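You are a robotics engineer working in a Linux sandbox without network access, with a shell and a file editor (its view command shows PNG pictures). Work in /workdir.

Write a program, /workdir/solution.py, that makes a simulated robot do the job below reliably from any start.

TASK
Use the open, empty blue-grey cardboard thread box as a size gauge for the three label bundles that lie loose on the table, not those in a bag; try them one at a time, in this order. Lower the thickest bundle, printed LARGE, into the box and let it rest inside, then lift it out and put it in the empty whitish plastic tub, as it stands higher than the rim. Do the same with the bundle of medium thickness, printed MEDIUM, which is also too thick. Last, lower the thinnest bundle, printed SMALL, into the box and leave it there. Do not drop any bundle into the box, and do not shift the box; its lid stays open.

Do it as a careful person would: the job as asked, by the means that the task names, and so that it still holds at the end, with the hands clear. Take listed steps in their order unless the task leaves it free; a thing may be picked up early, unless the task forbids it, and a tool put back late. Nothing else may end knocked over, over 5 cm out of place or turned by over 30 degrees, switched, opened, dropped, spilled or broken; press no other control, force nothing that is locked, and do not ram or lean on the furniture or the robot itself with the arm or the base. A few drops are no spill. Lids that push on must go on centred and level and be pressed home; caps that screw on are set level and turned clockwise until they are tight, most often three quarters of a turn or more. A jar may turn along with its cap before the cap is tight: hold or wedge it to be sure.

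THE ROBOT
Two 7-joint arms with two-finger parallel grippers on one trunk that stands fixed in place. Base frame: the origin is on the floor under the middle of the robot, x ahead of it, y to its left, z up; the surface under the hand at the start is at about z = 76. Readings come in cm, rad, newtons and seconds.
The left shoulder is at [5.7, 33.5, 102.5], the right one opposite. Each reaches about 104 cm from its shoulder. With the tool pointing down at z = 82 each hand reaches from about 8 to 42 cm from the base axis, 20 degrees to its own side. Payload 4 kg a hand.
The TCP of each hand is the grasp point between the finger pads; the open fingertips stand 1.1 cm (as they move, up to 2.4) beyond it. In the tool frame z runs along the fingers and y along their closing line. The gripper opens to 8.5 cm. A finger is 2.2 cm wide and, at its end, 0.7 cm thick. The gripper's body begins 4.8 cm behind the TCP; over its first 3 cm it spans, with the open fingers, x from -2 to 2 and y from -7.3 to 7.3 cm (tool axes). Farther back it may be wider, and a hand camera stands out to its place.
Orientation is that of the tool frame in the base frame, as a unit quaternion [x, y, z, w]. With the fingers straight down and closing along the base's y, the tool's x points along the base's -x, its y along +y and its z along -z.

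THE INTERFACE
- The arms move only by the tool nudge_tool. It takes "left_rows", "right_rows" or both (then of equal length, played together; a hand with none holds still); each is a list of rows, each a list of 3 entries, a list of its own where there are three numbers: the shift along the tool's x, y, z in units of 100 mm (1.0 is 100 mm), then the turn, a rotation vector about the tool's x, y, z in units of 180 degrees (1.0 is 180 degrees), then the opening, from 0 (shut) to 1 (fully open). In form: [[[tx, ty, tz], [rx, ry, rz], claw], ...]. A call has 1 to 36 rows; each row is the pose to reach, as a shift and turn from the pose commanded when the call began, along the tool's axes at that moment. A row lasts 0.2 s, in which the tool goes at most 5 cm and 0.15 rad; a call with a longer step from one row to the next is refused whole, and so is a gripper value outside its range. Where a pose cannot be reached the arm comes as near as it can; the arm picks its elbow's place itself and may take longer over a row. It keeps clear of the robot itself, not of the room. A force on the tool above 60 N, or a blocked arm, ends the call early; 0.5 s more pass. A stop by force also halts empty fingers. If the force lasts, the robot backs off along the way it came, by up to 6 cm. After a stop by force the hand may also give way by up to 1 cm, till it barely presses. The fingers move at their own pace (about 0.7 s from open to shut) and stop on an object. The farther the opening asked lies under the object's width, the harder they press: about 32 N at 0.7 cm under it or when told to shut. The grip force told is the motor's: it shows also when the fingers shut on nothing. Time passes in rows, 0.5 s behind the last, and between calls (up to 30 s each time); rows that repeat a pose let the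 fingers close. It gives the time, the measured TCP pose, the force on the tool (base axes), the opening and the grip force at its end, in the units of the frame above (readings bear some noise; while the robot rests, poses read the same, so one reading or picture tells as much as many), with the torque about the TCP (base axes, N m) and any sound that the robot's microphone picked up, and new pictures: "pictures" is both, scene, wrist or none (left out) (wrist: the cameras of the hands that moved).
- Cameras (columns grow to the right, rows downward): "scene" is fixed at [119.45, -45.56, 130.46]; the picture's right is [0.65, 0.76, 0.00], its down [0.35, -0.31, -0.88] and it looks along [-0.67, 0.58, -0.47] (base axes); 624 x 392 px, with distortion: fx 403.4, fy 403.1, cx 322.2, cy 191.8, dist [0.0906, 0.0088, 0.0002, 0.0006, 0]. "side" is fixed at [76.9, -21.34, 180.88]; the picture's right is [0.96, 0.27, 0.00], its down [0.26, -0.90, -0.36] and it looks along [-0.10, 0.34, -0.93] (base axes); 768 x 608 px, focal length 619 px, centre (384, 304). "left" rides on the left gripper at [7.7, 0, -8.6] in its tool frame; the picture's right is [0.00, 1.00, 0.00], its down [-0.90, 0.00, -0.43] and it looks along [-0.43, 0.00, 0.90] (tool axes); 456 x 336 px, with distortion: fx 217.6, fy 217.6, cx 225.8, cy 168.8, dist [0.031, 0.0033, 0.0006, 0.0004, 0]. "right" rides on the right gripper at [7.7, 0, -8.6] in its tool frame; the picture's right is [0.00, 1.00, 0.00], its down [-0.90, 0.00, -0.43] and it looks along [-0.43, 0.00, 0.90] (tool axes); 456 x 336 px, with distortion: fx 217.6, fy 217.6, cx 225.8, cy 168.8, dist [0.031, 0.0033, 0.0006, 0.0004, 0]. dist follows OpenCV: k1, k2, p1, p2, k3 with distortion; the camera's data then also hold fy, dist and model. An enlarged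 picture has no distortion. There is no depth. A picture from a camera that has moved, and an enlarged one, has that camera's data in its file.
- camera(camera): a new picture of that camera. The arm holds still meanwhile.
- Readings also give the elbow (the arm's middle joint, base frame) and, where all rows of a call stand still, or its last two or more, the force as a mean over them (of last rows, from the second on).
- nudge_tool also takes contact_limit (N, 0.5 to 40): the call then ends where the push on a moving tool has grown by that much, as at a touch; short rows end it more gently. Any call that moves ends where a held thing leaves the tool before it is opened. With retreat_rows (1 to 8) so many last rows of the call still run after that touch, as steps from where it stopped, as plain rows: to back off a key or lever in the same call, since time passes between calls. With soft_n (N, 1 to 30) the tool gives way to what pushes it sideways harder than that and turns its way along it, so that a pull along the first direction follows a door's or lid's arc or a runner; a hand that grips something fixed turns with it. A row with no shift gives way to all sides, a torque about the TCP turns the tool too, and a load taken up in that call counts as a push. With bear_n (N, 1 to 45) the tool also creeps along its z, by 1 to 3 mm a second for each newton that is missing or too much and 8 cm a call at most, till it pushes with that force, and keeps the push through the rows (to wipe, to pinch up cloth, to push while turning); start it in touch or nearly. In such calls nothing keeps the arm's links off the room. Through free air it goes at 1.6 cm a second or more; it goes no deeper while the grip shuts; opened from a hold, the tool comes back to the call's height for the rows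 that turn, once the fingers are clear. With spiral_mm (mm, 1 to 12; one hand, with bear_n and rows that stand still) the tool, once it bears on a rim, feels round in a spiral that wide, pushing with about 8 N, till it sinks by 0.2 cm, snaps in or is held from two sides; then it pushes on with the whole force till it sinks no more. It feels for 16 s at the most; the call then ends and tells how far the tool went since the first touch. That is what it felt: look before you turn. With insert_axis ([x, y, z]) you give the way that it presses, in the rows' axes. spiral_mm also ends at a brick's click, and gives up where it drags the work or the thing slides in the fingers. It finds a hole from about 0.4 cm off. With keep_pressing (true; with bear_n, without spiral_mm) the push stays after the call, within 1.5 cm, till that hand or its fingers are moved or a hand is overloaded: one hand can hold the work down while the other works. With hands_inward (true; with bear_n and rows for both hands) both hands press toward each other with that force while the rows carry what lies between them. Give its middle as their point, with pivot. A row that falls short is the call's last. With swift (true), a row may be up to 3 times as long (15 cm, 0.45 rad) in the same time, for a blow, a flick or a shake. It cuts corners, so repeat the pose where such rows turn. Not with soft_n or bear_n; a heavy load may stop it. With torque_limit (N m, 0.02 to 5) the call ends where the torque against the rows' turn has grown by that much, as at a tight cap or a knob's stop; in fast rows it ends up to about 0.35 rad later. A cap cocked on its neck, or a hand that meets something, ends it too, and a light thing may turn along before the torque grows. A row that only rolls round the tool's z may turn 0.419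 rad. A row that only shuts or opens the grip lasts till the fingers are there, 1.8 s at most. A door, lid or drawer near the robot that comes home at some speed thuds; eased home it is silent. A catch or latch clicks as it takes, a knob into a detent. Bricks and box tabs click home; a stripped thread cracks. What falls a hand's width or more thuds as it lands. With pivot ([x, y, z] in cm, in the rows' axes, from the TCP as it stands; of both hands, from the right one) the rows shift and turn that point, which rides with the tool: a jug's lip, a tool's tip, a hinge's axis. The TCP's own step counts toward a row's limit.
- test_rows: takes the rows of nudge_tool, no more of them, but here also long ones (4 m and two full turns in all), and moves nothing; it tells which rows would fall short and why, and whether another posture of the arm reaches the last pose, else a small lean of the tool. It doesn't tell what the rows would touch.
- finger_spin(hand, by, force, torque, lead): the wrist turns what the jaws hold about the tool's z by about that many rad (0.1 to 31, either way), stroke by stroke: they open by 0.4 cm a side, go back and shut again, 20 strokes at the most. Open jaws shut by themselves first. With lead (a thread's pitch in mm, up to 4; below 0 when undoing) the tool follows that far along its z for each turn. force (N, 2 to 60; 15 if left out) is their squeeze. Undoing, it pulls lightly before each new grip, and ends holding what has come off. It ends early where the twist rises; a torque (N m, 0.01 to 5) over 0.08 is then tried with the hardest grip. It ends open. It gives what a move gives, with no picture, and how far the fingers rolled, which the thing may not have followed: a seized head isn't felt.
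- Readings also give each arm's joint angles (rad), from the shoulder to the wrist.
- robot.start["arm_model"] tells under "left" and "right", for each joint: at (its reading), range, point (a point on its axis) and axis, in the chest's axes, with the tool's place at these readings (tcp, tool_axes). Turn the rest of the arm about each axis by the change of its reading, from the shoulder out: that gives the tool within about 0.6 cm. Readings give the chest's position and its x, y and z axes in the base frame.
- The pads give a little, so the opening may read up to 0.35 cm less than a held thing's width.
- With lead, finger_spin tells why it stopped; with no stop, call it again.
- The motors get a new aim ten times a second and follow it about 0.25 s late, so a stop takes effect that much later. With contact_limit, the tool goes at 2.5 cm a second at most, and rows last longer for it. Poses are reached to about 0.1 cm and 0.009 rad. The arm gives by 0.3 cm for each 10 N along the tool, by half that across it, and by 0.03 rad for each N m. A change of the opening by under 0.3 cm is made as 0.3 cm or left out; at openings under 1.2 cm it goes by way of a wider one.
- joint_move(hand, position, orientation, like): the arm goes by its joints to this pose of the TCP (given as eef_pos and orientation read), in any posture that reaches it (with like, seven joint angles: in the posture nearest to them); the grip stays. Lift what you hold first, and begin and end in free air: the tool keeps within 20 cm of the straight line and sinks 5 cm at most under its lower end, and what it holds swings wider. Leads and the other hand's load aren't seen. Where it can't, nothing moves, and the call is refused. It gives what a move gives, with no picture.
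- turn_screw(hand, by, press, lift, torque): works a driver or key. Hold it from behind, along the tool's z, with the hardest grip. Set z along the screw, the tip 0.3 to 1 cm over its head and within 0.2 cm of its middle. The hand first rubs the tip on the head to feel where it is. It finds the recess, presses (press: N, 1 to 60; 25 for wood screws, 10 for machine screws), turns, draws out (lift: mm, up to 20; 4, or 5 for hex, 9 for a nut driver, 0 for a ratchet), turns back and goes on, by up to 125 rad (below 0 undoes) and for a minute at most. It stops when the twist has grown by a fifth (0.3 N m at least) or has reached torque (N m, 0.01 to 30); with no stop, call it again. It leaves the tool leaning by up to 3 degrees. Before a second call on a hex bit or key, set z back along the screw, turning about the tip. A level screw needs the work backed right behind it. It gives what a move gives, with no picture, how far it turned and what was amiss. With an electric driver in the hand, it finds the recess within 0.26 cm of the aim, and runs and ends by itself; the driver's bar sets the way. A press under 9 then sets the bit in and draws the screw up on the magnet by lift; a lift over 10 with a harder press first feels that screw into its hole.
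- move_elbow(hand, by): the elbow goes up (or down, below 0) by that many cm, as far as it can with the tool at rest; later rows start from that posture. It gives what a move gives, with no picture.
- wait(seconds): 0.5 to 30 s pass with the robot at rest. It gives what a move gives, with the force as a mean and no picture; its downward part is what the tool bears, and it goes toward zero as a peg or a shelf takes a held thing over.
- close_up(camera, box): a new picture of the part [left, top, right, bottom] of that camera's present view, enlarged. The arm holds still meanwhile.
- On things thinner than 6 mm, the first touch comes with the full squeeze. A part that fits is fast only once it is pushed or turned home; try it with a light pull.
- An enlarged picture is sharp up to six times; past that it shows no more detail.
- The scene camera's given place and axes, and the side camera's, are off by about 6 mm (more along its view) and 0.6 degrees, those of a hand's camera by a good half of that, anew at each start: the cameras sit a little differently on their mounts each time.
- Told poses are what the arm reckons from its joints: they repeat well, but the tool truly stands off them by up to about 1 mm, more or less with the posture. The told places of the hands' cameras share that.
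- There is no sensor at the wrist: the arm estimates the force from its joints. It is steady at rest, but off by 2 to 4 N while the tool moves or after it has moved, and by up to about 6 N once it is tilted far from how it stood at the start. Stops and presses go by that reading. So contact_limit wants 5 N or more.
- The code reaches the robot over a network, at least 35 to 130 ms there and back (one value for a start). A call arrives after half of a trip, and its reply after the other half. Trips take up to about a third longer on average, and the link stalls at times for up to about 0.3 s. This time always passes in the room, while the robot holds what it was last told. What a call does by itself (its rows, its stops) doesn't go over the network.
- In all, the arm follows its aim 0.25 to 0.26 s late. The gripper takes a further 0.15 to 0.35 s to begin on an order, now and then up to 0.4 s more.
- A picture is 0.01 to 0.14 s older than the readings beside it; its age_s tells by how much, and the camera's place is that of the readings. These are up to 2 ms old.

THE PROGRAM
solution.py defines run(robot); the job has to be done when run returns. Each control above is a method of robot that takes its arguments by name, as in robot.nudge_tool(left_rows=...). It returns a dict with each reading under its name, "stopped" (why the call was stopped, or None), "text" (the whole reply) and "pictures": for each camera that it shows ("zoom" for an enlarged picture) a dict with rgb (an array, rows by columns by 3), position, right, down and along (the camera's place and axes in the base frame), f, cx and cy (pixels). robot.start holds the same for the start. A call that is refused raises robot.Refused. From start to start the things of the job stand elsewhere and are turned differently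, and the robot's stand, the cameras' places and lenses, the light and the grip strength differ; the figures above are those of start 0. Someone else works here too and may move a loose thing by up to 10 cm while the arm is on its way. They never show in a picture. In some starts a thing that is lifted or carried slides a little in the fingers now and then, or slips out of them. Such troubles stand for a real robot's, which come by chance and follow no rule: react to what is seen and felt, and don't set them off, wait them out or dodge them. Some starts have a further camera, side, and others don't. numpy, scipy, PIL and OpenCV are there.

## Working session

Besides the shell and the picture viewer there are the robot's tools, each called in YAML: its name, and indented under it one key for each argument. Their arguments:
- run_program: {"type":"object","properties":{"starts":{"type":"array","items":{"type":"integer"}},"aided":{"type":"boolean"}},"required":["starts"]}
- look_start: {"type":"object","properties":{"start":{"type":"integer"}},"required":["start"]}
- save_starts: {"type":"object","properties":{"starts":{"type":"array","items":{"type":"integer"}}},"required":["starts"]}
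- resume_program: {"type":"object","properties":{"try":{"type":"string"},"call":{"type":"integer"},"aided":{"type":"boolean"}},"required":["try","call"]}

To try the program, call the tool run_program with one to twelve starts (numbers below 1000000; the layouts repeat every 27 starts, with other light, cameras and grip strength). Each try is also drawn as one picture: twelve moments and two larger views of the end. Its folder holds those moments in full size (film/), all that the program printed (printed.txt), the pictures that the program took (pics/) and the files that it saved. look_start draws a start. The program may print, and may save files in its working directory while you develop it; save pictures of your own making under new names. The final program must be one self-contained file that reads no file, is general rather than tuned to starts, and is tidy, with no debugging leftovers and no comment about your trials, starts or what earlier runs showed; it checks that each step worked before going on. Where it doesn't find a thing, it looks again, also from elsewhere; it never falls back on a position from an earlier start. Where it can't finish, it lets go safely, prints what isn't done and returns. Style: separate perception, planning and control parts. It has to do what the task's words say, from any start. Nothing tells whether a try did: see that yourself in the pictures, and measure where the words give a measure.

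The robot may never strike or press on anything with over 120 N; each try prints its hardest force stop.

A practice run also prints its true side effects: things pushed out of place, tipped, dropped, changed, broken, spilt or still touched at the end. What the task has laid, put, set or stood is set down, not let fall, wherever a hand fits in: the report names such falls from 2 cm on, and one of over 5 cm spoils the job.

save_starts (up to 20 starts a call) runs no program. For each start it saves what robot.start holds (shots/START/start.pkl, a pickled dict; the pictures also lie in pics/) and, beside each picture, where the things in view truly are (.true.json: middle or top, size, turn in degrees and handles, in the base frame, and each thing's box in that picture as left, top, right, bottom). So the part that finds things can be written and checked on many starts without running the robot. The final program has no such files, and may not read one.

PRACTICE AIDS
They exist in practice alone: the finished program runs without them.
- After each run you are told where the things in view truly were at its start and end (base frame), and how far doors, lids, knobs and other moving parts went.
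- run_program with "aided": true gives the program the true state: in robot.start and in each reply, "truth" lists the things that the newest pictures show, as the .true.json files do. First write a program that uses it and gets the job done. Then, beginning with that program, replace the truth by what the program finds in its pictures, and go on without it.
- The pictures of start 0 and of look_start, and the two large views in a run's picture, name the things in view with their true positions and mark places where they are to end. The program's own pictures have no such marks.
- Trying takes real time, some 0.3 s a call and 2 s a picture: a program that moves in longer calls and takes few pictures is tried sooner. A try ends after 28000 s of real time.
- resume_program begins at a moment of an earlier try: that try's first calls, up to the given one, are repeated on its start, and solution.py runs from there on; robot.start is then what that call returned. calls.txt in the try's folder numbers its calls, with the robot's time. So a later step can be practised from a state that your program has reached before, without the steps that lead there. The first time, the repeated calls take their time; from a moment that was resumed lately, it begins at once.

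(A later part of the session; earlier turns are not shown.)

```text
truly, at the end (base frame, cm): bundle of 200 LARGE labels middle [80.5, 11.9, 78.0], turned -107.0 degrees; top thread box middle [76.7, -19.8, 82.4], turned -88.0 degrees; spare tub middle [79.7, 12.1, 81.9], turned 32.0 degrees; bundle of 150 MEDIUM labels middle [81.9, 11.4, 80.8], turned -107.0 degrees; bundle of 100 SMALL labels middle [76.7, -19.8, 82.4], turned 106.0 degrees; ribbon end of the tied rolls middle [32.5, -31.1, 83.7], its own corners [[37.2, -27.5, 82.7], [27.2, -29.4, 80.8], [26.7, -28.9, 84.2], [37.2, -27.5, 86.2]], 53% lying open; fourth label of the ribbon middle [43.1, -50.7, 80.9], its own corners [[40.9, -48.7, 80.1], [40.5, -52.2, 80.1], [45.3, -52.8, 80.3], [45.7, -49.3, 80.3]], 99% lying open; label tub middle [52.3, -44.2, 81.9], turned -90.0 degrees; concrete weight middle [43.2, 36.1, 78.6], turned -90.0 degrees; label roll middle [43.1, -50.7, 78.7], turned -97.0 degrees; care label middle [45.9, -32.8, 78.6], its own corners [[49.0, -32.1, 79.7], [46.5, -29.7, 79.5], [42.9, -33.5, 77.4], [45.4, -35.9, 77.7]], 100% lying open; size label middle [48.1, -35.2, 78.0], its own corners [[45.0, -36.2, 77.6], [47.8, -38.0, 76.4], [51.2, -34.1, 78.3], [48.5, -32.4, 79.9]], 100% lying open; brand label middle [43.3, -36.4, 77.1], its own corners [[40.2, -35.6, 76.3], [41.4, -38.9, 76.1], [46.4, -37.1, 77.9], [45.2, -33.9, 78.2]], 100% lying open; third label of the ribbon middle [45.2, -51.0, 77.8], its own corners [[45.8, -49.3, 80.3], [45.3, -52.8, 80.3], [43.2, -52.5, 76.0], [43.7, -49.1, 76.0]], 54% lying open; brand label middle [41.8, -35.4, 76.8], its own corners [[43.6, -38.2, 76.9], [45.0, -35.1, 77.8], [40.1, -32.6, 76.7], [38.6, -35.7, 76.1]], 100% lying open; care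 label middle [49.4, -29.1, 79.4], its own corners [[51.0, -26.2, 79.1], [47.5, -26.3, 79.3], [47.7, -31.9, 79.8], [51.2, -31.8, 79.5]], 100% lying open
truly, parts that move: middle thread box lid turns from 0 (shut) to 150 (open) degrees: -0 at the start, -0 to -0 on the way, -0 at the end; top thread box lid turns from 0 (shut) to 150 (open) degrees: 150 at the start, 150 to 150 on the way, 150 at the end; bottom thread box lid turns from 0 (shut) to 150 (open) degrees: -0 at the start, -0 to -0 on the way, -0 at the end
LARGE rests in the box, its top 1.1 cm above the rim
LARGE lies in the tub
MEDIUM rests in the box, its top 0.3 cm above the rim
MEDIUM lies in the tub
SMALL rests in the box, its top 0.5 cm below the rim
Done: LARGE and MEDIUM are in the tub, SMALL is in the box

start 17: the program ran to its end; ended at 435 s after 267 calls; force stops 0; side effects: none; picture: runs/014_start17/film.png
truly, at the start (base frame, cm): bundle of 200 LARGE labels middle [67.8, 13.1, 77.6], turned -131.0 degrees; top thread box middle [81.6, -19.8, 82.4], turned -89.0 degrees; spare tub middle [81.0, -3.6, 81.9], turned 146.0 degrees; bundle of 150 MEDIUM labels middle [50.6, -7.6, 77.2], turned 126.0 degrees; bundle of 100 SMALL labels middle [60.3, 17.8, 76.8], turned -167.0 degrees; ribbon end of the tied rolls middle [37.5, -31.1, 83.7], its own corners [[42.2, -27.5, 82.7], [32.2, -29.4, 80.8], [31.7, -28.9, 84.2], [42.2, -27.5, 86.2]], 53% lying open; tied label rolls middle [36.7, -26.3, 81.6], turned -90.0 degrees; concrete weight middle [48.2, 36.1, 78.6], turned -90.0 degrees; care label middle [49.6, -19.3, 77.7], its own corners [[46.8, -20.7, 76.8], [49.5, -22.6, 77.9], [52.5, -17.9, 78.5], [49.7, -16.0, 77.4]], 100% lying open; size label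 middle [48.2, -21.9, 77.4], its own corners [[45.3, -21.0, 76.1], [46.1, -24.4, 76.7], [51.1, -22.8, 78.7], [50.3, -19.5, 78.1]], 100% lying open; care label middle [49.0, -20.2, 77.5], its own corners [[48.3, -17.1, 76.8], [46.1, -19.7, 76.1], [49.8, -23.4, 78.1], [52.0, -20.8, 78.9]], 100% lying open; size label middle [49.3, -23.6, 78.0], its own corners [[50.4, -20.4, 78.1], [47.2, -21.4, 76.6], [48.1, -26.6, 78.3], [51.3, -25.7, 79.5]], 100% lying open; size label middle [50.9, -18.6, 78.0], its own corners [[48.2, -17.2, 76.7], [48.4, -20.7, 77.3], [53.7, -20.0, 79.2], [53.4, -16.6, 78.7]], 100% lying open; care label middle [51.5, -18.1, 77.9], its own corners [[54.5, -16.9, 78.7], [51.9, -14.9, 77.5], [48.5, -19.3, 77.1], [51.0, -21.4, 78.3]], 100% lying open; care label middle [49.0, -18.5, 77.0], its own corners [[51.9, -17.4, 78.1], [49.5, -15.3, 76.6], [46.0, -19.7, 76.1], [48.6, -21.8, 77.2]], 100% lying open; care label middle [49.6, -26.2, 78.4], its own corners [[47.1, -28.0, 77.2], [49.7, -29.5, 78.9], [52.2, -24.6, 79.6], [49.6, -23.0, 77.8]], 100% lying open
truly, at the end (base frame, cm): bundle of 200 LARGE labels middle [83.4, -2.7, 78.0], turned -66.0 degrees; top thread box middle [81.7, -19.7, 82.4], turned -89.0 degrees; spare tub middle [81.0, -3.6, 81.9], turned 146.0 degrees; bundle of 150 MEDIUM labels middle [83.2, -2.7, 80.8], turned 112.0 degrees; bundle of 100 SMALL labels middle [81.7, -19.7, 82.4], turned 106.0 degrees; ribbon end of the tied rolls middle [37.5, -31.1, 83.7], its own corners [[42.2, -27.5, 82.7], [32.2, -29.4, 80.8], [31.7, -28.9, 84.2], [42.2, -27.5, 86.2]], 53% lying open; fourth label of the ribbon middle [48.1, -50.7, 80.9], its own corners [[45.9, -48.7, 80.1], [45.5, -52.2, 80.1], [50.3, -52.8, 80.3], [50.7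, -49.3, 80.3]], 99% lying open; concrete weight middle [48.2, 36.1, 78.6], turned -90.0 degrees; label roll middle [48.1, -50.7, 78.7], turned -97.0 degrees; label tub middle [57.3, -44.2, 81.9], turned -90.0 degrees; tied label rolls middle [36.7, -26.3, 81.6], turned -90.0 degrees; care label middle [50.9, -32.9, 78.6], its own corners [[53.9, -32.1, 79.8], [51.3, -29.7, 79.5], [47.9, -33.6, 77.4], [50.4, -36.0, 77.7]], 100% lying open; brand label middle [47.9, -36.6, 77.0], its own corners [[44.8, -35.8, 76.3], [46.0, -39.1, 76.0], [51.0, -37.4, 77.8], [49.9, -34.1, 78.0]], 100% lying open; brand label middle [46.7, -35.5, 76.8], its own corners [[48.4, -38.3, 76.8], [49.9, -35.3, 77.7], [45.1, -32.6, 76.6], [43.5, -35.7, 76.1]], 100% lying open; brand label middle [46.5, -35.8, 76.6], its own corners [[49.4, -37.2, 77.1], [48.8, -33.8, 77.7], [43.5, -34.4, 76.1], [44.0, -37.8, 76.0]], 100% lying open; third label of the ribbon middle [50.2, -51.0, 77.8], its own corners [[50.8, -49.3, 80.3], [50.3, -52.8, 80.3], [48.2, -52.5, 76.0], [48.7, -49.1, 76.0]], 54% lying open
truly, parts that move: top thread box lid turns from 0 (shut) to 150 (open) degrees: 150 at the start, 150 to 150 on the way, 150 at the end; middle thread box lid turns from 0 (shut) to 150 (open) degrees: -0 at the start, -0 to -0 on the way, -0 at the end; bottom thread box lid turns from 0 (shut) to 150 (open) degrees: -0 at the start, -0 to -0 on the way, -0 at the end
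LARGE rests in the box, its top 1.1 cm above the rim
LARGE lies in the tub
MEDIUM no longer lies where it was seen
MEDIUM rests in the box, its top 0.3 cm above the rim
MEDIUM lies in the tub
SMALL rests in the box, its top 0.5 cm below the rim
Done: LARGE and MEDIUM are in the tub, SMALL is in the box

start 18: the program ran to its end; ended at 570 s after 333 calls; force stops 0; side effects: none; picture: runs/014_start18/film.png
truly, at the start (base frame, cm): bundle of 200 LARGE labels middle [69.5, 6.5, 77.6], turned 35.0 degrees; top thread box middle [76.6, -14.8, 82.4], turned -89.0 degrees; spare tub middle [73.3, 22.9, 81.9], turned 178.0 degrees; bundle of 150 MEDIUM labels middle [54.2, 29.7, 77.2], turned -111.0 degrees; bundle of 100 SMALL labels middle [33.1, 13.3, 76.8], turned -126.0 degrees; ribbon end of the tied rolls middle [32.5, -26.1, 83.7], its own corners [[37.2, -22.5, 82.7], [27.2, -24.4, 80.8], [26.7, -23.9, 84.2], [37.2, -22.5, 86.2]], 53% lying open; tied label rolls middle [31.7, -21.3, 81.6], turned -90.0 degrees; care label middle [47.5, -22.7, 79.5], its own corners [[50.3, -20.9, 79.4], [47.1, -19.4, 79.4], [44.7, -24.4, 79.6], [47.9, -25.9, 79.7]], 100% lying open; size label middle [47.7, -19.8, 78.7], its own corners [[50.7, -21.1, 78.9], [50.1, -17.6, 78.4], [44.7, -18.7, 78.1], [45.3, -22.0, 78.8]], 100% lying open; care label middle [45.6, -14.6, 78.1], its own corners [[42.7, -16.1, 77.5], [45.5, -17.9, 78.4], [48.5, -13.2, 78.6], [45.7, -11.3, 77.8]], 100% lying open; care label middle [47.5, -19.8, 78.6], its own corners [[46.4, -22.9, 78.9], [49.8, -22.1, 79.1], [48.7, -16.7, 78.2], [45.3, -17.5, 78.0]], 100% lying open; size label middle [44.4, -17.3, 78.1], its own corners [[41.5, -16.0, 77.1], [42.0, -19.5,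 77.6], [47.3, -18.5, 79.0], [46.8, -15.1, 78.6]], 100% lying open; size label middle [46.8, -13.9, 78.2], its own corners [[43.9, -12.5, 77.3], [44.3, -16.0, 77.8], [49.7, -15.3, 79.0], [49.3, -11.8, 78.7]], 100% lying open; size label middle [44.8, -18.8, 78.3], its own corners [[46.2, -15.7, 78.3], [42.8, -16.4, 77.2], [43.5, -21.8, 78.6], [46.8, -21.1, 79.4]], 100% lying open; care label middle [44.9, -15.5, 77.9], its own corners [[44.2, -12.3, 77.5], [41.9, -14.8, 76.8], [45.6, -18.7, 78.4], [47.9, -16.2, 79.0]], 100% lying open; care label middle [47.2, -13.4, 78.0], its own corners [[50.2, -12.2, 78.5], [47.5, -10.1, 77.8], [44.1, -14.5, 77.6], [46.8, -16.6, 78.3]], 100% lying open
truly, at the end (base frame, cm): bundle of 200 LARGE labels middle [73.3, 22.9, 78.0], turned 79.0 degrees; top thread box middle [76.8, -14.7, 82.4], turned -89.0 degrees; spare tub middle [73.3, 22.9, 81.9], turned 178.0 degrees; bundle of 150 MEDIUM labels middle [72.8, 23.0, 80.8], turned -99.0 degrees; bundle of 100 SMALL labels middle [76.5, -14.7, 82.4], turned 106.0 degrees; fourth label of the ribbon middle [43.1, -45.7, 80.9], its own corners [[41.0, -43.7, 80.1], [40.5, -47.2, 80.1], [45.3, -47.8, 80.3], [45.7, -44.3, 80.3]], 99% lying open; label tub middle [52.3, -39.2, 81.9], turned -90.0 degrees; concrete weight middle [43.2, 41.1, 78.6], turned -90.0 degrees; label roll middle [43.1, -45.7, 78.7], turned -97.0 degrees; ribbon end of the tied rolls middle [32.5, -26.1, 83.7], its own corners [[37.2, -22.5, 82.7], [27.2, -24.4, 80.8], [26.7, -23.9, 84.2], [37.2, -22.5, 86.2]], 53% lying open; third label of the ribbon middle [45.2, -46.0, 77.8], its own corners [[45.8, -44.3, 80.3], [45.4, -47.8, 80.3], [43.2, -47.5, 76.0], [43.7, -44.1, 76.0]], 54% lying open; second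 label of the ribbon middle [40.6, -45.4, 76.0], its own corners [[43.6, -44.1, 76.0], [43.2, -47.5, 76.0], [37.6, -46.8, 76.0], [38.0, -43.4, 76.0]], 100% lying open; size label middle [49.7, -40.1, 76.5], its own corners [[50.2, -36.9, 76.6], [47.0, -38.2, 76.5], [49.2, -43.4, 76.5], [52.4, -42.0, 76.5]], 100% lying open; care label middle [45.9, -27.8, 78.6], its own corners [[49.0, -27.1, 79.7], [46.5, -24.7, 79.5], [42.9, -28.5, 77.4], [45.4, -30.9, 77.7]], 100% lying open; brand label middle [43.3, -31.4, 77.1], its own corners [[40.2, -30.6, 76.3], [41.4, -33.9, 76.1], [46.4, -32.1, 77.9], [45.2, -28.9, 78.2]], 100% lying open; size label middle [48.1, -30.2, 78.0], its own corners [[45.0, -31.2, 77.6], [47.8, -33.0, 76.4], [51.2, -29.1, 78.3], [48.5, -27.4, 79.9]], 100% lying open
truly, parts that move: top thread box lid turns from 0 (shut) to 150 (open) degrees: 150 at the start, 150 to 150 on the way, 150 at the end; middle thread box lid turns from 0 (shut) to 150 (open) degrees: -0 at the start, -0 to -0 on the way, -0 at the end; bottom thread box lid turns from 0 (shut) to 150 (open) degrees: -0 at the start, -0 to -0 on the way, -0 at the end
LARGE rests in the box, its top 1.1 cm above the rim
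LARGE lies in the tub
MEDIUM rests in the box, its top 0.3 cm above the rim
MEDIUM lies in the tub
SMALL rests in the box, its top 0.5 cm below the rim
Done: LARGE and MEDIUM are in the tub, SMALL is in the box

start 19: the program ran to its end; ended at 428 s after 260 calls; force stops 0; side effects: none; picture: runs/014_start19/film.png
truly, at the start (base frame, cm): bundle of 200 LARGE labels middle [49.7, 22.5, 77.6], turned 29.0 degrees; top thread box middle [76.6, -14.8, 82.4], turned -89.0 degrees; spare tub middle [86.7, 32.6, 81.9], turned -79.0 degrees; bundle of 150 MEDIUM labels middle [66.3, 14.7, 77.2], turned 122.0 degrees; bundle of 100 SMALL labels middle [37.4, -0.8, 76.8], turned -79.0 degrees; ribbon end of the tied rolls middle [32.5, -26.1, 83.7], its own corners [[37.2, -22.5, 82.7], [27.2, -24.4, 80.8], [26.7, -23.9, 84.2], [37.2, -22.5, 86.2]], 53% lying open; tied label rolls middle [31.7, -21.3, 81.6], turned -90.0 degrees; care label middle [47.5, -22.7, 79.5], its own corners [[50.3, -20.9, 79.4], [47.1, -19.4, 79.4], [44.7, -24.4, 79.6], [47.9, -25.9, 79.7]], 100% lying open; size label middle [47.7, -19.8, 78.7], its own corners [[50.7, -21.1, 78.9], [50.1, -17.6, 78.4], [44.7, -18.7, 78.1], [45.3, -22.0, 78.8]], 100% lying open; care label middle [45.6, -14.6, 78.1], its own corners [[42.7, -16.1, 77.5], [45.5, -17.9, 78.4], [48.5, -13.2, 78.6], [45.7, -11.3, 77.8]], 100% lying open; size label middle [46.8, -13.9, 78.2], its own corners [[43.9, -12.5, 77.3], [44.3, -16.0, 77.8], [49.7, -15.3, 79.0], [49.3, -11.8, 78.7]], 100% lying open; size label middle [44.4, -17.3, 78.1], its own corners [[41.5, -16.0, 77.1], [42.0, -19.5, 77.6], [47.3, -18.5, 79.0], [46.8, -15.1, 78.6]], 100% lying open; size label middle [44.8, -18.8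, 78.3], its own corners [[46.2, -15.7, 78.3], [42.8, -16.4, 77.2], [43.5, -21.8, 78.6], [46.8, -21.1, 79.4]], 100% lying open; care label middle [44.9, -15.5, 77.9], its own corners [[44.2, -12.3, 77.5], [41.9, -14.8, 76.8], [45.6, -18.7, 78.4], [47.9, -16.2, 79.0]], 100% lying open; care label middle [47.2, -13.4, 78.0], its own corners [[50.2, -12.2, 78.5], [47.5, -10.1, 77.8], [44.1, -14.5, 77.6], [46.8, -16.6, 78.3]], 100% lying open; care label middle [44.9, -21.4, 78.5], its own corners [[42.2, -23.0, 77.5], [44.8, -24.7, 78.8], [47.7, -19.9, 79.4], [44.9, -18.2, 78.0]], 100% lying open
truly, at the end (base frame, cm): bundle of 200 LARGE labels middle [88.7, 32.5, 78.0], turned -91.0 degrees; top thread box middle [76.7, -14.7, 82.4], turned -89.0 degrees; spare tub middle [86.7, 32.6, 81.9], turned -79.0 degrees; bundle of 150 MEDIUM labels middle [89.1, 32.5, 80.8], turned 90.0 degrees; bundle of 100 SMALL labels middle [76.7, -14.7, 82.4], turned -73.0 degrees; fourth label of the ribbon middle [43.1, -45.7, 80.9], its own corners [[41.0, -43.7, 80.1], [40.5, -47.2, 80.1], [45.3, -47.8, 80.3], [45.7, -44.3, 80.3]], 99% lying open; label tub middle [52.3, -39.2, 81.9], turned -90.0 degrees; concrete weight middle [43.2, 41.1, 78.6], turned -90.0 degrees; label roll middle [43.1, -45.7, 78.7], turned -97.0 degrees; ribbon end of the tied rolls middle [32.5, -26.1, 83.7], its own corners [[37.2, -22.5, 82.7], [27.2, -24.4, 80.8], [26.7, -23.9, 84.2], [37.2, -22.5, 86.2]], 53% lying open; third label of the ribbon middle [45.2, -46.0, 77.8], its own corners [[45.8, -44.3, 80.3], [45.4, -47.8, 80.3], [43.2, -47.5, 76.0], [43.7, -44.1, 76.0]], 54% lying open; second label of the ribbon middle [40.6, -45.4, 76.0], its own corners [[43.6, -44.1, 76.0], [43.2, -47.5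, 76.0], [37.6, -46.8, 76.0], [38.0, -43.4, 76.0]], 100% lying open; size label middle [49.7, -40.1, 76.5], its own corners [[50.2, -36.9, 76.6], [47.0, -38.2, 76.5], [49.2, -43.4, 76.5], [52.4, -42.0, 76.5]], 100% lying open; care label middle [45.9, -27.8, 78.6], its own corners [[49.0, -27.1, 79.7], [46.5, -24.7, 79.5], [42.9, -28.5, 77.4], [45.4, -30.9, 77.7]], 100% lying open; brand label middle [43.3, -31.4, 77.1], its own corners [[40.2, -30.6, 76.3], [41.4, -33.9, 76.1], [46.4, -32.1, 77.9], [45.2, -28.9, 78.2]], 100% lying open; size label middle [48.1, -30.2, 78.0], its own corners [[45.0, -31.2, 77.6], [47.8, -33.0, 76.4], [51.2, -29.1, 78.3], [48.5, -27.4, 79.9]], 100% lying open
truly, parts that move: top thread box lid turns from 0 (shut) to 150 (open) degrees: 150 at the start, 150 to 150 on the way, 150 at the end; middle thread box lid turns from 0 (shut) to 150 (open) degrees: -0 at the start, -0 to -0 on the way, -0 at the end; bottom thread box lid turns from 0 (shut) to 150 (open) degrees: -0 at the start, -0 to -0 on the way, -0 at the end; kitchen scale tare button slides from 0 (shut) to 2 (open) mm: -0 at the start, -0 to -0 on the way, -0 at the end
LARGE rests in the box, its top 1.1 cm above the rim
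LARGE lies in the tub
MEDIUM rests in the box, its top 0.4 cm above the rim
MEDIUM lies in the tub
SMALL rests in the box, its top 0.5 cm below the rim
Done: LARGE and MEDIUM are in the tub, SMALL is in the box

start 20: the program ran to its end; ended at 346 s after 218 calls; force stops 0; side effects: none; picture: runs/014_start20/film.png
truly, at the start (base frame, cm): bundle of 200 LARGE labels middle [54.7, 9.9, 77.6], turned 159.0 degrees; top thread box middle [76.6, -19.8, 82.4], turned -89.0 degrees; spare tub middle [76.4, 3.1, 81.9], turned -81.0 degrees; bundle of 150 MEDIUM labels middle [62.1, -1.7, 77.2], turned -59.0 degrees; bundle of 100 SMALL labels middle [35.3, 7.5, 76.8], turned 72.0 degrees; ribbon end of the tied rolls middle [32.5, -31.1, 83.7], its own corners [[37.2, -27.5, 82.7], [27.2, -29.4, 80.8], [26.7, -28.9, 84.2], [37.2, -27.5, 86.2]], 53% lying open; care label middle [45.6, -19.6, 78.1], its own corners [[42.7, -21.1, 77.5], [45.5, -22.9, 78.4], [48.5, -18.2, 78.6], [45.7, -16.3, 77.8]], 100% lying open; size label middle [46.8, -18.9, 78.2], its own corners [[43.9, -17.5, 77.3], [44.3, -21.0, 77.8], [49.7, -20.3, 79.0], [49.3, -16.8, 78.7]], 100% lying open; care label middle [47.2, -18.4, 78.0], its own corners [[50.2, -17.2, 78.5], [47.5, -15.1, 77.8], [44.1, -19.5, 77.6], [46.8, -21.6, 78.3]], 100% lying open; tied label rolls middle [31.7, -26.3, 81.6], turned -90.0 degrees; care label middle [44.9, -20.5, 77.9], its own corners [[44.2, -17.3, 77.5], [41.9, -19.8, 76.8], [45.6, -23.7, 78.4], [47.9, -21.2, 79.0]], 100% lying open; size label middle [44.4, -22.3, 78.1], its own corners [[41.5, -21.0, 77.1], [42.0, -24.5, 77.6], [47.3, -23.5, 79.0], [46.8, -20.1, 78.6]], 100% lying open; size label middle [44.8, -23.8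, 78.3], its own corners [[46.2, -20.7, 78.3], [42.8, -21.4, 77.2], [43.5, -26.8, 78.6], [46.8, -26.1, 79.4]], 100% lying open; size label middle [47.7, -24.8, 78.7], its own corners [[50.7, -26.1, 78.9], [50.1, -22.6, 78.4], [44.7, -23.7, 78.1], [45.3, -27.0, 78.8]], 100% lying open; care label middle [44.6, -18.7, 77.4], its own corners [[47.6, -17.6, 78.1], [45.1, -15.4, 77.3], [41.5, -19.8, 76.7], [44.1, -22.0, 77.5]], 100% lying open; care label middle [47.5, -24.8, 78.6], its own corners [[46.4, -27.9, 78.9], [49.8, -27.1, 79.1], [48.7, -21.7, 78.2], [45.3, -22.5, 78.0]], 100% lying open
truly, at the end (base frame, cm): bundle of 200 LARGE labels middle [78.1, 3.9, 78.0], turned 117.0 degrees; top thread box middle [76.7, -19.8, 82.4], turned -88.0 degrees; spare tub middle [76.4, 3.1, 81.9], turned -81.0 degrees; bundle of 150 MEDIUM labels middle [78.5, 4.1, 80.8], turned -63.0 degrees; bundle of 100 SMALL labels middle [76.5, -19.9, 82.4], turned -88.0 degrees; ribbon end of the tied rolls middle [32.5, -31.1, 83.7], its own corners [[37.2, -27.5, 82.7], [27.2, -29.4, 80.8], [26.7, -28.9, 84.2], [37.2, -27.5, 86.2]], 53% lying open; fourth label of the ribbon middle [43.1, -50.7, 80.9], its own corners [[40.9, -48.7, 80.1], [40.5, -52.2, 80.1], [45.3, -52.8, 80.3], [45.7, -49.3, 80.3]], 99% lying open; label tub middle [52.3, -44.2, 81.9], turned -90.0 degrees; concrete weight middle [43.2, 36.1, 78.6], turned -90.0 degrees; label roll middle [43.1, -50.7, 78.7], turned -97.0 degrees; care label middle [45.9, -32.8, 78.6], its own corners [[49.0, -32.1, 79.7], [46.5, -29.7, 79.5], [42.9, -33.5, 77.4], [45.4, -35.9, 77.7]], 100% lying open; size label middle [48.1, -35.2, 78.0], its own corners [[45.0, -36.2, 77.6], [47.8, -38.0, 76.4], [51.2, -34.1, 78.3], [48.5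, -32.4, 79.9]], 100% lying open; brand label middle [43.3, -36.4, 77.1], its own corners [[40.2, -35.6, 76.3], [41.4, -38.9, 76.1], [46.4, -37.1, 77.9], [45.2, -33.9, 78.2]], 100% lying open; third label of the ribbon middle [45.2, -51.0, 77.8], its own corners [[45.8, -49.3, 80.3], [45.3, -52.8, 80.3], [43.2, -52.5, 76.0], [43.7, -49.1, 76.0]], 54% lying open; brand label middle [41.8, -35.4, 76.8], its own corners [[43.6, -38.2, 76.9], [45.0, -35.1, 77.8], [40.1, -32.6, 76.7], [38.6, -35.7, 76.1]], 100% lying open; care label middle [49.4, -29.1, 79.4], its own corners [[51.0, -26.2, 79.1], [47.5, -26.3, 79.3], [47.7, -31.9, 79.8], [51.2, -31.8, 79.5]], 100% lying open
truly, parts that move: middle thread box lid turns from 0 (shut) to 150 (open) degrees: -0 at the start, -0 to -0 on the way, -0 at the end; top thread box lid turns from 0 (shut) to 150 (open) degrees: 150 at the start, 150 to 150 on the way, 150 at the end; bottom thread box lid turns from 0 (shut) to 150 (open) degrees: -0 at the start, -0 to -0 on the way, -0 at the end
LARGE rests in the box, its top 1.1 cm above the rim
LARGE lies in the tub
MEDIUM rests in the box, its top 0.4 cm above the rim
MEDIUM lies in the tub
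SMALL rests in the box, its top 0.5 cm below the rim
Done: LARGE and MEDIUM are in the tub, SMALL is in the box

start 21: the program ran to its end; ended at 417 s after 240 calls; force stops 0; side effects: none; picture: runs/014_start21/film.png
truly, at the start (base frame, cm): bundle of 200 LARGE labels middle [64.1, 1.0, 77.6], turned -22.0 degrees; top thread box middle [76.6, -14.8, 82.4], turned -89.0 degrees; spare tub middle [86.9, 16.8, 81.9], turned 131.0 degrees; bundle of 150 MEDIUM labels middle [33.0, 15.3, 77.2], turned -95.0 degrees; bundle of 100 SMALL labels middle [51.9, -4.8, 76.8], turned 77.0 degrees; ribbon end of the tied rolls middle [32.5, -26.1, 83.7], its own corners [[37.2, -22.5, 82.7], [27.2, -24.4, 80.8], [26.7, -23.9, 84.2], [37.2, -22.5, 86.2]], 53% lying open; tied label rolls middle [31.7, -21.3, 81.6], turned -90.0 degrees; care label middle [44.9, -14.3, 77.8], its own corners [[42.0, -15.9, 77.0], [44.9, -17.6, 78.1], [47.7, -12.8, 78.6], [44.9, -11.1, 77.4]], 100% lying open; size label middle [43.9, -17.0, 77.8], its own corners [[41.0, -16.5, 76.5], [42.0, -19.7, 77.3], [46.9, -17.6, 79.0], [45.8, -14.4, 78.3]], 100% lying open; size label middle [44.4, -18.6, 78.1], its own corners [[45.6, -15.5, 78.1], [42.4, -16.4, 76.7], [43.2, -21.7, 78.4], [46.4, -20.8, 79.5]], 100% lying open; size label middle [46.2, -13.7, 78.0], its own corners [[43.4, -12.3, 76.9], [43.6, -15.8, 77.4], [48.9, -15.1, 79.2], [48.6, -11.6, 78.8]], 100% lying open; care label middle [44.3, -15.3, 77.6], its own corners [[43.5, -12.2, 76.9], [41.3, -14.8, 76.2], [45.0, -18.5, 78.2], [47.2, -15.8, 79.0]], 100% lying open; care label middle [47.3, -22.5, 79.5], its own corners [[50.0, -20.6, 79.6], [46.8, -19.2, 79.6], [44.6, -24.4, 79.5], [47.8, -25.7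, 79.7]], 100% lying open; care label middle [44.7, -21.3, 78.5], its own corners [[42.1, -23.0, 77.3], [44.8, -24.6, 78.8], [47.4, -19.7, 79.6], [44.8, -18.1, 77.9]], 100% lying open; care label middle [46.6, -13.2, 78.0], its own corners [[49.6, -12.0, 78.7], [47.0, -9.9, 77.6], [43.6, -14.4, 77.2], [46.2, -16.5, 78.3]], 100% lying open; concrete weight middle [43.2, 41.1, 78.6], turned -90.0 degrees
truly, at the end (base frame, cm): bundle of 200 LARGE labels middle [89.7, 16.2, 78.0], turned -102.0 degrees; top thread box middle [76.7, -14.7, 82.4], turned -89.0 degrees; spare tub middle [86.9, 16.8, 81.9], turned 131.0 degrees; bundle of 150 MEDIUM labels middle [89.4, 16.3, 80.8], turned 78.0 degrees; bundle of 100 SMALL labels middle [76.7, -14.8, 82.4], turned 106.0 degrees; fourth label of the ribbon middle [43.1, -45.7, 80.9], its own corners [[41.0, -43.7, 80.1], [40.5, -47.2, 80.1], [45.3, -47.8, 80.3], [45.7, -44.3, 80.3]], 99% lying open; label tub middle [52.3, -39.2, 81.9], turned -90.0 degrees; label roll middle [43.1, -45.7, 78.7], turned -97.0 degrees; ribbon end of the tied rolls middle [32.5, -26.1, 83.7], its own corners [[37.2, -22.5, 82.7], [27.2, -24.4, 80.8], [26.7, -23.9, 84.2], [37.2, -22.5, 86.2]], 53% lying open; concrete weight middle [43.2, 41.1, 78.6], turned -90.0 degrees; third label of the ribbon middle [45.2, -46.0, 77.8], its own corners [[45.8, -44.3, 80.3], [45.4, -47.8, 80.3], [43.2, -47.5, 76.0], [43.7, -44.1, 76.0]], 54% lying open; second label of the ribbon middle [40.6, -45.4, 76.0], its own corners [[43.6, -44.1, 76.0], [43.2, -47.5, 76.0], [37.6, -46.8, 76.0], [38.0, -43.4, 76.0]], 100% lying open; size label middle [49.7, -40.1, 76.5], its own corners [[50.2, -36.9, 76.6], [47.0, -38.2, 76.5], [49.2, -43.4, 76.5], [52.4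, -42.0, 76.5]], 100% lying open; care label middle [45.9, -27.9, 78.6], its own corners [[48.9, -27.1, 79.8], [46.4, -24.7, 79.5], [42.9, -28.6, 77.4], [45.4, -31.0, 77.7]], 100% lying open; brand label middle [43.1, -31.5, 77.0], its own corners [[40.0, -30.8, 76.3], [41.2, -34.0, 76.1], [46.2, -32.3, 77.8], [45.0, -29.0, 78.1]], 100% lying open; size label middle [48.1, -30.2, 78.0], its own corners [[45.0, -31.2, 77.6], [47.7, -33.1, 76.5], [51.2, -29.1, 78.2], [48.6, -27.4, 79.8]], 100% lying open
truly, parts that move: top thread box lid turns from 0 (shut) to 150 (open) degrees: 150 at the start, 150 to 150 on the way, 150 at the end; middle thread box lid turns from 0 (shut) to 150 (open) degrees: -0 at the start, -0 to -0 on the way, -0 at the end; bottom thread box lid turns from 0 (shut) to 150 (open) degrees: -0 at the start, -0 to -0 on the way, -0 at the end
LARGE rests in the box, its top 1.2 cm above the rim
LARGE lies in the tub
MEDIUM rests in the box, its top 0.3 cm above the rim
MEDIUM lies in the tub
SMALL rests in the box, its top 0.5 cm below the rim
Done: LARGE and MEDIUM are in the tub, SMALL is in the box

start 22: the program ran to its end; ended at 438 s after 250 calls; force stops 0; side effects: none; picture: runs/014_start22/film.png
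truly, at the start (base frame, cm): bundle of 200 LARGE labels middle [42.1, 1.1, 77.6], turned 176.0 degrees; top thread box middle [81.6, -19.7, 82.4], turned -89.0 degrees; spare tub middle [87.5, 17.5, 81.9], turned -121.0 degrees; bundle of 150 MEDIUM labels middle [45.5, -7.4, 77.2], turned 157.0 degrees; bundle of 100 SMALL labels middle [60.2, 11.7, 76.8], turned -114.0 degrees; ribbon end of the tied rolls middle [37.5, -31.1, 83.7], its own corners [[42.2, -27.5, 82.7], [32.2, -29.4, 80.8], [31.7, -28.9, 84.2], [42.2, -27.5, 86.2]], 53% lying open; tied label rolls middle [36.7, -26.3, 81.6], turned -90.0 degrees; care label middle [52.3, -27.5, 79.5], its own corners [[55.0, -25.6, 79.6], [51.8, -24.2, 79.6], [49.6, -29.3, 79.5], [52.8, -30.7, 79.7]], 100% lying open; care label middle [49.7, -26.3, 78.5], its own corners [[47.1, -28.0, 77.4], [49.8, -29.6, 78.9], [52.4, -24.7, 79.6], [49.7, -23.1, 77.9]], 100% lying open; size label middle [49.2, -23.5, 77.9], its own corners [[50.4, -20.4, 78.0], [47.2, -21.3, 76.6], [48.0, -26.6, 78.2], [51.2, -25.7, 79.4]], 100% lying open; care label middle [49.5, -19.2, 77.6], its own corners [[46.8, -20.8, 76.8], [49.6, -22.5, 77.9], [52.4, -17.7, 78.4], [49.5, -15.9, 77.3]], 100% lying open; size label middle [48.2, -21.9, 77.4], its own corners [[45.4, -20.9, 76.1], [46.0, -24.2, 76.7], [51.1, -22.9, 78.7], [50.4, -19.5, 78.1]], 100% lying open; size label middle [50.9, -18.6, 77.9], its own corners [[48.1, -17.2, 76.7], [48.4, -20.6, 77.2], [53.6, -20.0, 79.1], [53.3, -16.5, 78.7]], 100% lying open; size label middle [52.7, -24.8, 78.7], its own corners [[55.7, -26.0, 78.9], [55.1, -22.6, 78.4], [49.7, -23.7, 78.0], [50.3, -27.0, 78.9]], 100% lying open; care label middle [48.9, -20.2, 77.4], its own corners [[48.3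, -17.0, 76.8], [46.0, -19.6, 76.1], [49.6, -23.3, 78.0], [51.9, -20.8, 78.8]], 100% lying open; care label middle [52.6, -24.8, 78.6], its own corners [[51.4, -27.9, 79.0], [54.8, -27.1, 79.1], [53.7, -21.7, 78.1], [50.3, -22.5, 78.0]], 100% lying open
truly, at the end (base frame, cm): bundle of 200 LARGE labels middle [90.4, 16.9, 78.0], turned 79.0 degrees; top thread box middle [81.8, -19.7, 82.4], turned -89.0 degrees; spare tub middle [87.5, 17.5, 81.9], turned -121.0 degrees; bundle of 150 MEDIUM labels middle [90.0, 17.0, 80.8], turned 80.0 degrees; bundle of 100 SMALL labels middle [81.6, -19.7, 82.4], turned -73.0 degrees; ribbon end of the tied rolls middle [37.5, -31.1, 83.7], its own corners [[42.2, -27.5, 82.7], [32.2, -29.4, 80.8], [31.7, -28.9, 84.2], [42.2, -27.5, 86.2]], 53% lying open; fourth label of the ribbon middle [48.1, -50.7, 80.9], its own corners [[46.0, -48.7, 80.1], [45.5, -52.2, 80.1], [50.3, -52.8, 80.3], [50.8, -49.3, 80.3]], 99% lying open; concrete weight middle [48.2, 36.1, 78.6], turned -90.0 degrees; tied label rolls middle [36.7, -26.3, 81.6], turned -90.0 degrees; label tub middle [57.3, -44.2, 81.9], turned -90.0 degrees; label roll middle [48.1, -50.7, 78.7], turned -97.0 degrees; care label middle [50.9, -32.8, 78.6], its own corners [[53.9, -32.1, 79.8], [51.4, -29.7, 79.5], [47.9, -33.6, 77.4], [50.5, -36.0, 77.7]], 100% lying open; brand label middle [48.1, -36.5, 77.0], its own corners [[45.0, -35.7, 76.3], [46.2, -39.0, 76.1], [51.2, -37.3, 77.8], [50.0, -34.0, 78.1]], 100% lying open; brand label middle [46.7, -35.5, 76.8], its own corners [[48.4, -38.3, 76.8], [49.9, -35.2, 77.8], [45.0, -32.6, 76.7], [43.5, -35.7, 76.1]], 100% lying open; brand label middle [46.5, -35.8, 76.6], its own corners [[49.5, -37.1, 77.1], [48.9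, -33.7, 77.8], [43.6, -34.3, 76.1], [44.0, -37.8, 76.0]], 100% lying open; third label of the ribbon middle [50.2, -51.0, 77.8], its own corners [[50.8, -49.3, 80.3], [50.4, -52.8, 80.3], [48.2, -52.5, 76.0], [48.7, -49.1, 76.0]], 54% lying open
truly, parts that move: top thread box lid turns from 0 (shut) to 150 (open) degrees: 150 at the start, 150 to 150 on the way, 150 at the end; middle thread box lid turns from 0 (shut) to 150 (open) degrees: -0 at the start, -0 to -0 on the way, -0 at the end; bottom thread box lid turns from 0 (shut) to 150 (open) degrees: -0 at the start, -0 to -0 on the way, -0 at the end
LARGE rests in the box, its top 1.1 cm above the rim
LARGE lies in the tub
MEDIUM rests in the box, its top 0.4 cm above the rim
MEDIUM lies in the tub
SMALL rests in the box, its top 0.4 cm below the rim
Done: LARGE and MEDIUM are in the tub, SMALL is in the box

start 23: the program ran to its end; ended at 441 s after 254 calls; force stops 0; side effects: none; picture: runs/014_start23/film.png
truly, at the start (base frame, cm): bundle of 200 LARGE labels middle [75.6, -6.9, 77.6], turned -32.0 degrees; top thread box middle [81.6, -19.8, 82.4], turned -89.0 degrees; spare tub middle [88.9, 12.7, 81.9], turned -67.0 degrees; bundle of 150 MEDIUM labels middle [40.8, 5.2, 77.2], turned 99.0 degrees; bundle of 100 SMALL labels middle [52.5, -2.7, 76.8], turned 38.0 degrees; ribbon end of the tied rolls middle [37.5, -31.1, 83.7], its own corners [[42.2, -27.5, 82.7], [32.2, -29.4, 80.8], [31.7, -28.9, 84.2], [42.2, -27.5, 86.2]], 53% lying open; tied label rolls middle [36.7, -26.3, 81.6], turned -90.0 degrees; care label middle [52.5, -27.7, 79.5], its own corners [[55.3, -25.9, 79.4], [52.1, -24.4, 79.4], [49.7, -29.4, 79.6], [52.9, -30.9, 79.7]],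 100% lying open; care label middle [54.4, -29.1, 79.4], its own corners [[56.0, -26.2, 79.1], [52.5, -26.3, 79.3], [52.7, -31.9, 79.8], [56.2, -31.8, 79.5]], 100% lying open; care label middle [49.9, -26.4, 78.5], its own corners [[47.2, -28.0, 77.5], [49.8, -29.7, 78.8], [52.7, -24.9, 79.4], [49.9, -23.2, 78.0]], 100% lying open; care label middle [50.9, -32.8, 78.6], its own corners [[54.0, -32.1, 79.7], [51.5, -29.7, 79.5], [47.9, -33.5, 77.4], [50.4, -35.9, 77.7]], 100% lying open; care label middle [49.3, -29.1, 78.1], its own corners [[46.8, -27.2, 77.1], [46.6, -30.7, 77.0], [51.8, -31.0, 79.1], [52.1, -27.5, 79.2]], 100% lying open; size label middle [52.7, -24.8, 78.7], its own corners [[55.7, -26.1, 78.9], [55.1, -22.6, 78.4], [49.7, -23.7, 78.1], [50.3, -27.0, 78.8]], 100% lying open; care label middle [52.5, -24.8, 78.6], its own corners [[51.4, -27.9, 78.9], [54.8, -27.1, 79.1], [53.7, -21.7, 78.2], [50.3, -22.5, 78.0]], 100% lying open; size label middle [49.8, -23.8, 78.3], its own corners [[51.2, -20.7, 78.3], [47.8, -21.4, 77.2], [48.5, -26.8, 78.6], [51.8, -26.1, 79.4]], 100% lying open; care label middle [55.8, -26.9, 79.1], its own corners [[59.0, -27.7, 78.9], [58.0, -24.3, 79.0], [52.6, -26.0, 79.3], [53.6, -29.3, 79.3]], 100% lying open
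truly, at the end (base frame, cm): bundle of 200 LARGE labels middle [91.7, 11.9, 78.0], turned -98.0 degrees; top thread box middle [81.7, -19.7, 82.4], turned -89.0 degrees; spare tub middle [88.9, 12.7, 81.9], turned -67.0 degrees; bundle of 150 MEDIUM labels middle [91.6, 12.0, 80.8], turned 73.0 degrees; bundle of 100 SMALL labels middle [81.9, -19.7, 82.4], turned 106.0 degrees; ribbon end of the tied rolls middle [37.5, -31.1, 83.7], its own corners [[42.2, -27.5, 82.7], [32.2, -29.4, 80.8], [31.7, -28.9, 84.2], [42.2, -27.5, 86.2]], 53% lying open; fourth label of the ribbon middle [48.1, -50.7, 80.9], its own corners [[45.9, -48.7, 80.1], [45.5, -52.2, 80.1], [50.3, -52.8, 80.3], [50.7, -49.3, 80.3]], 99% lying open; concrete weight middle [48.2, 36.1, 78.6], turned -90.0 degrees; tied label rolls middle [36.7, -26.3, 81.6], turned -90.0 degrees; label roll middle [48.1, -50.7, 78.7], turned -97.0 degrees; label tub middle [57.3, -44.2, 81.9], turned -90.0 degrees; care label middle [50.9, -32.8, 78.6], its own corners [[54.0, -32.1, 79.7], [51.5, -29.7, 79.5], [47.9, -33.5, 77.4], [50.4, -35.9, 77.7]], 100% lying open; brand label middle [48.3, -36.4, 77.1], its own corners [[45.2, -35.6, 76.3], [46.4, -38.9, 76.1], [51.4, -37.2, 77.9], [50.2, -33.9, 78.2]], 100% lying open; brand label middle [46.8, -35.4, 76.8], its own corners [[48.6, -38.2, 76.9], [50.0, -35.1, 77.8], [45.1, -32.6, 76.7], [43.6, -35.7, 76.1]], 100% lying open; brand label middle [46.6, -35.7, 76.7], its own corners [[49.5, -37.0, 77.2], [48.9, -33.7, 77.8], [43.6, -34.3, 76.1], [44.1, -37.8, 76.0]], 100% lying open; third label of the ribbon middle [50.2, -51.0, 77.8], its own corners [[50.8, -49.3, 80.3], [50.3, -52.8, 80.3], [48.2, -52.5, 76.0], [48.7, -49.1, 76.0]], 54% lying open
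truly, parts that move: top thread box lid turns from 0 (shut) to 150 (open) degrees: 150 at the start, 150 to 150 on the way, 150 at the end; middle thread box lid turns from 0 (shut) to 150 (open) degrees: -0 at the start, -0 to -0 on the way, -0 at the end; bottom thread box lid turns from 0 (shut) to 150 (open) degrees: -0 at the start, -0 to -0 on the way, -0 at the end
LARGE rests in the box, its top 1.1 cm above the rim
LARGE lies in the tub
MEDIUM rests in the box, its top 0.3 cm above the rim
MEDIUM lies in the tub
SMALL rests in the box, its top 0.4 cm below the rim
Done: LARGE and MEDIUM are in the tub, SMALL is in the box
```

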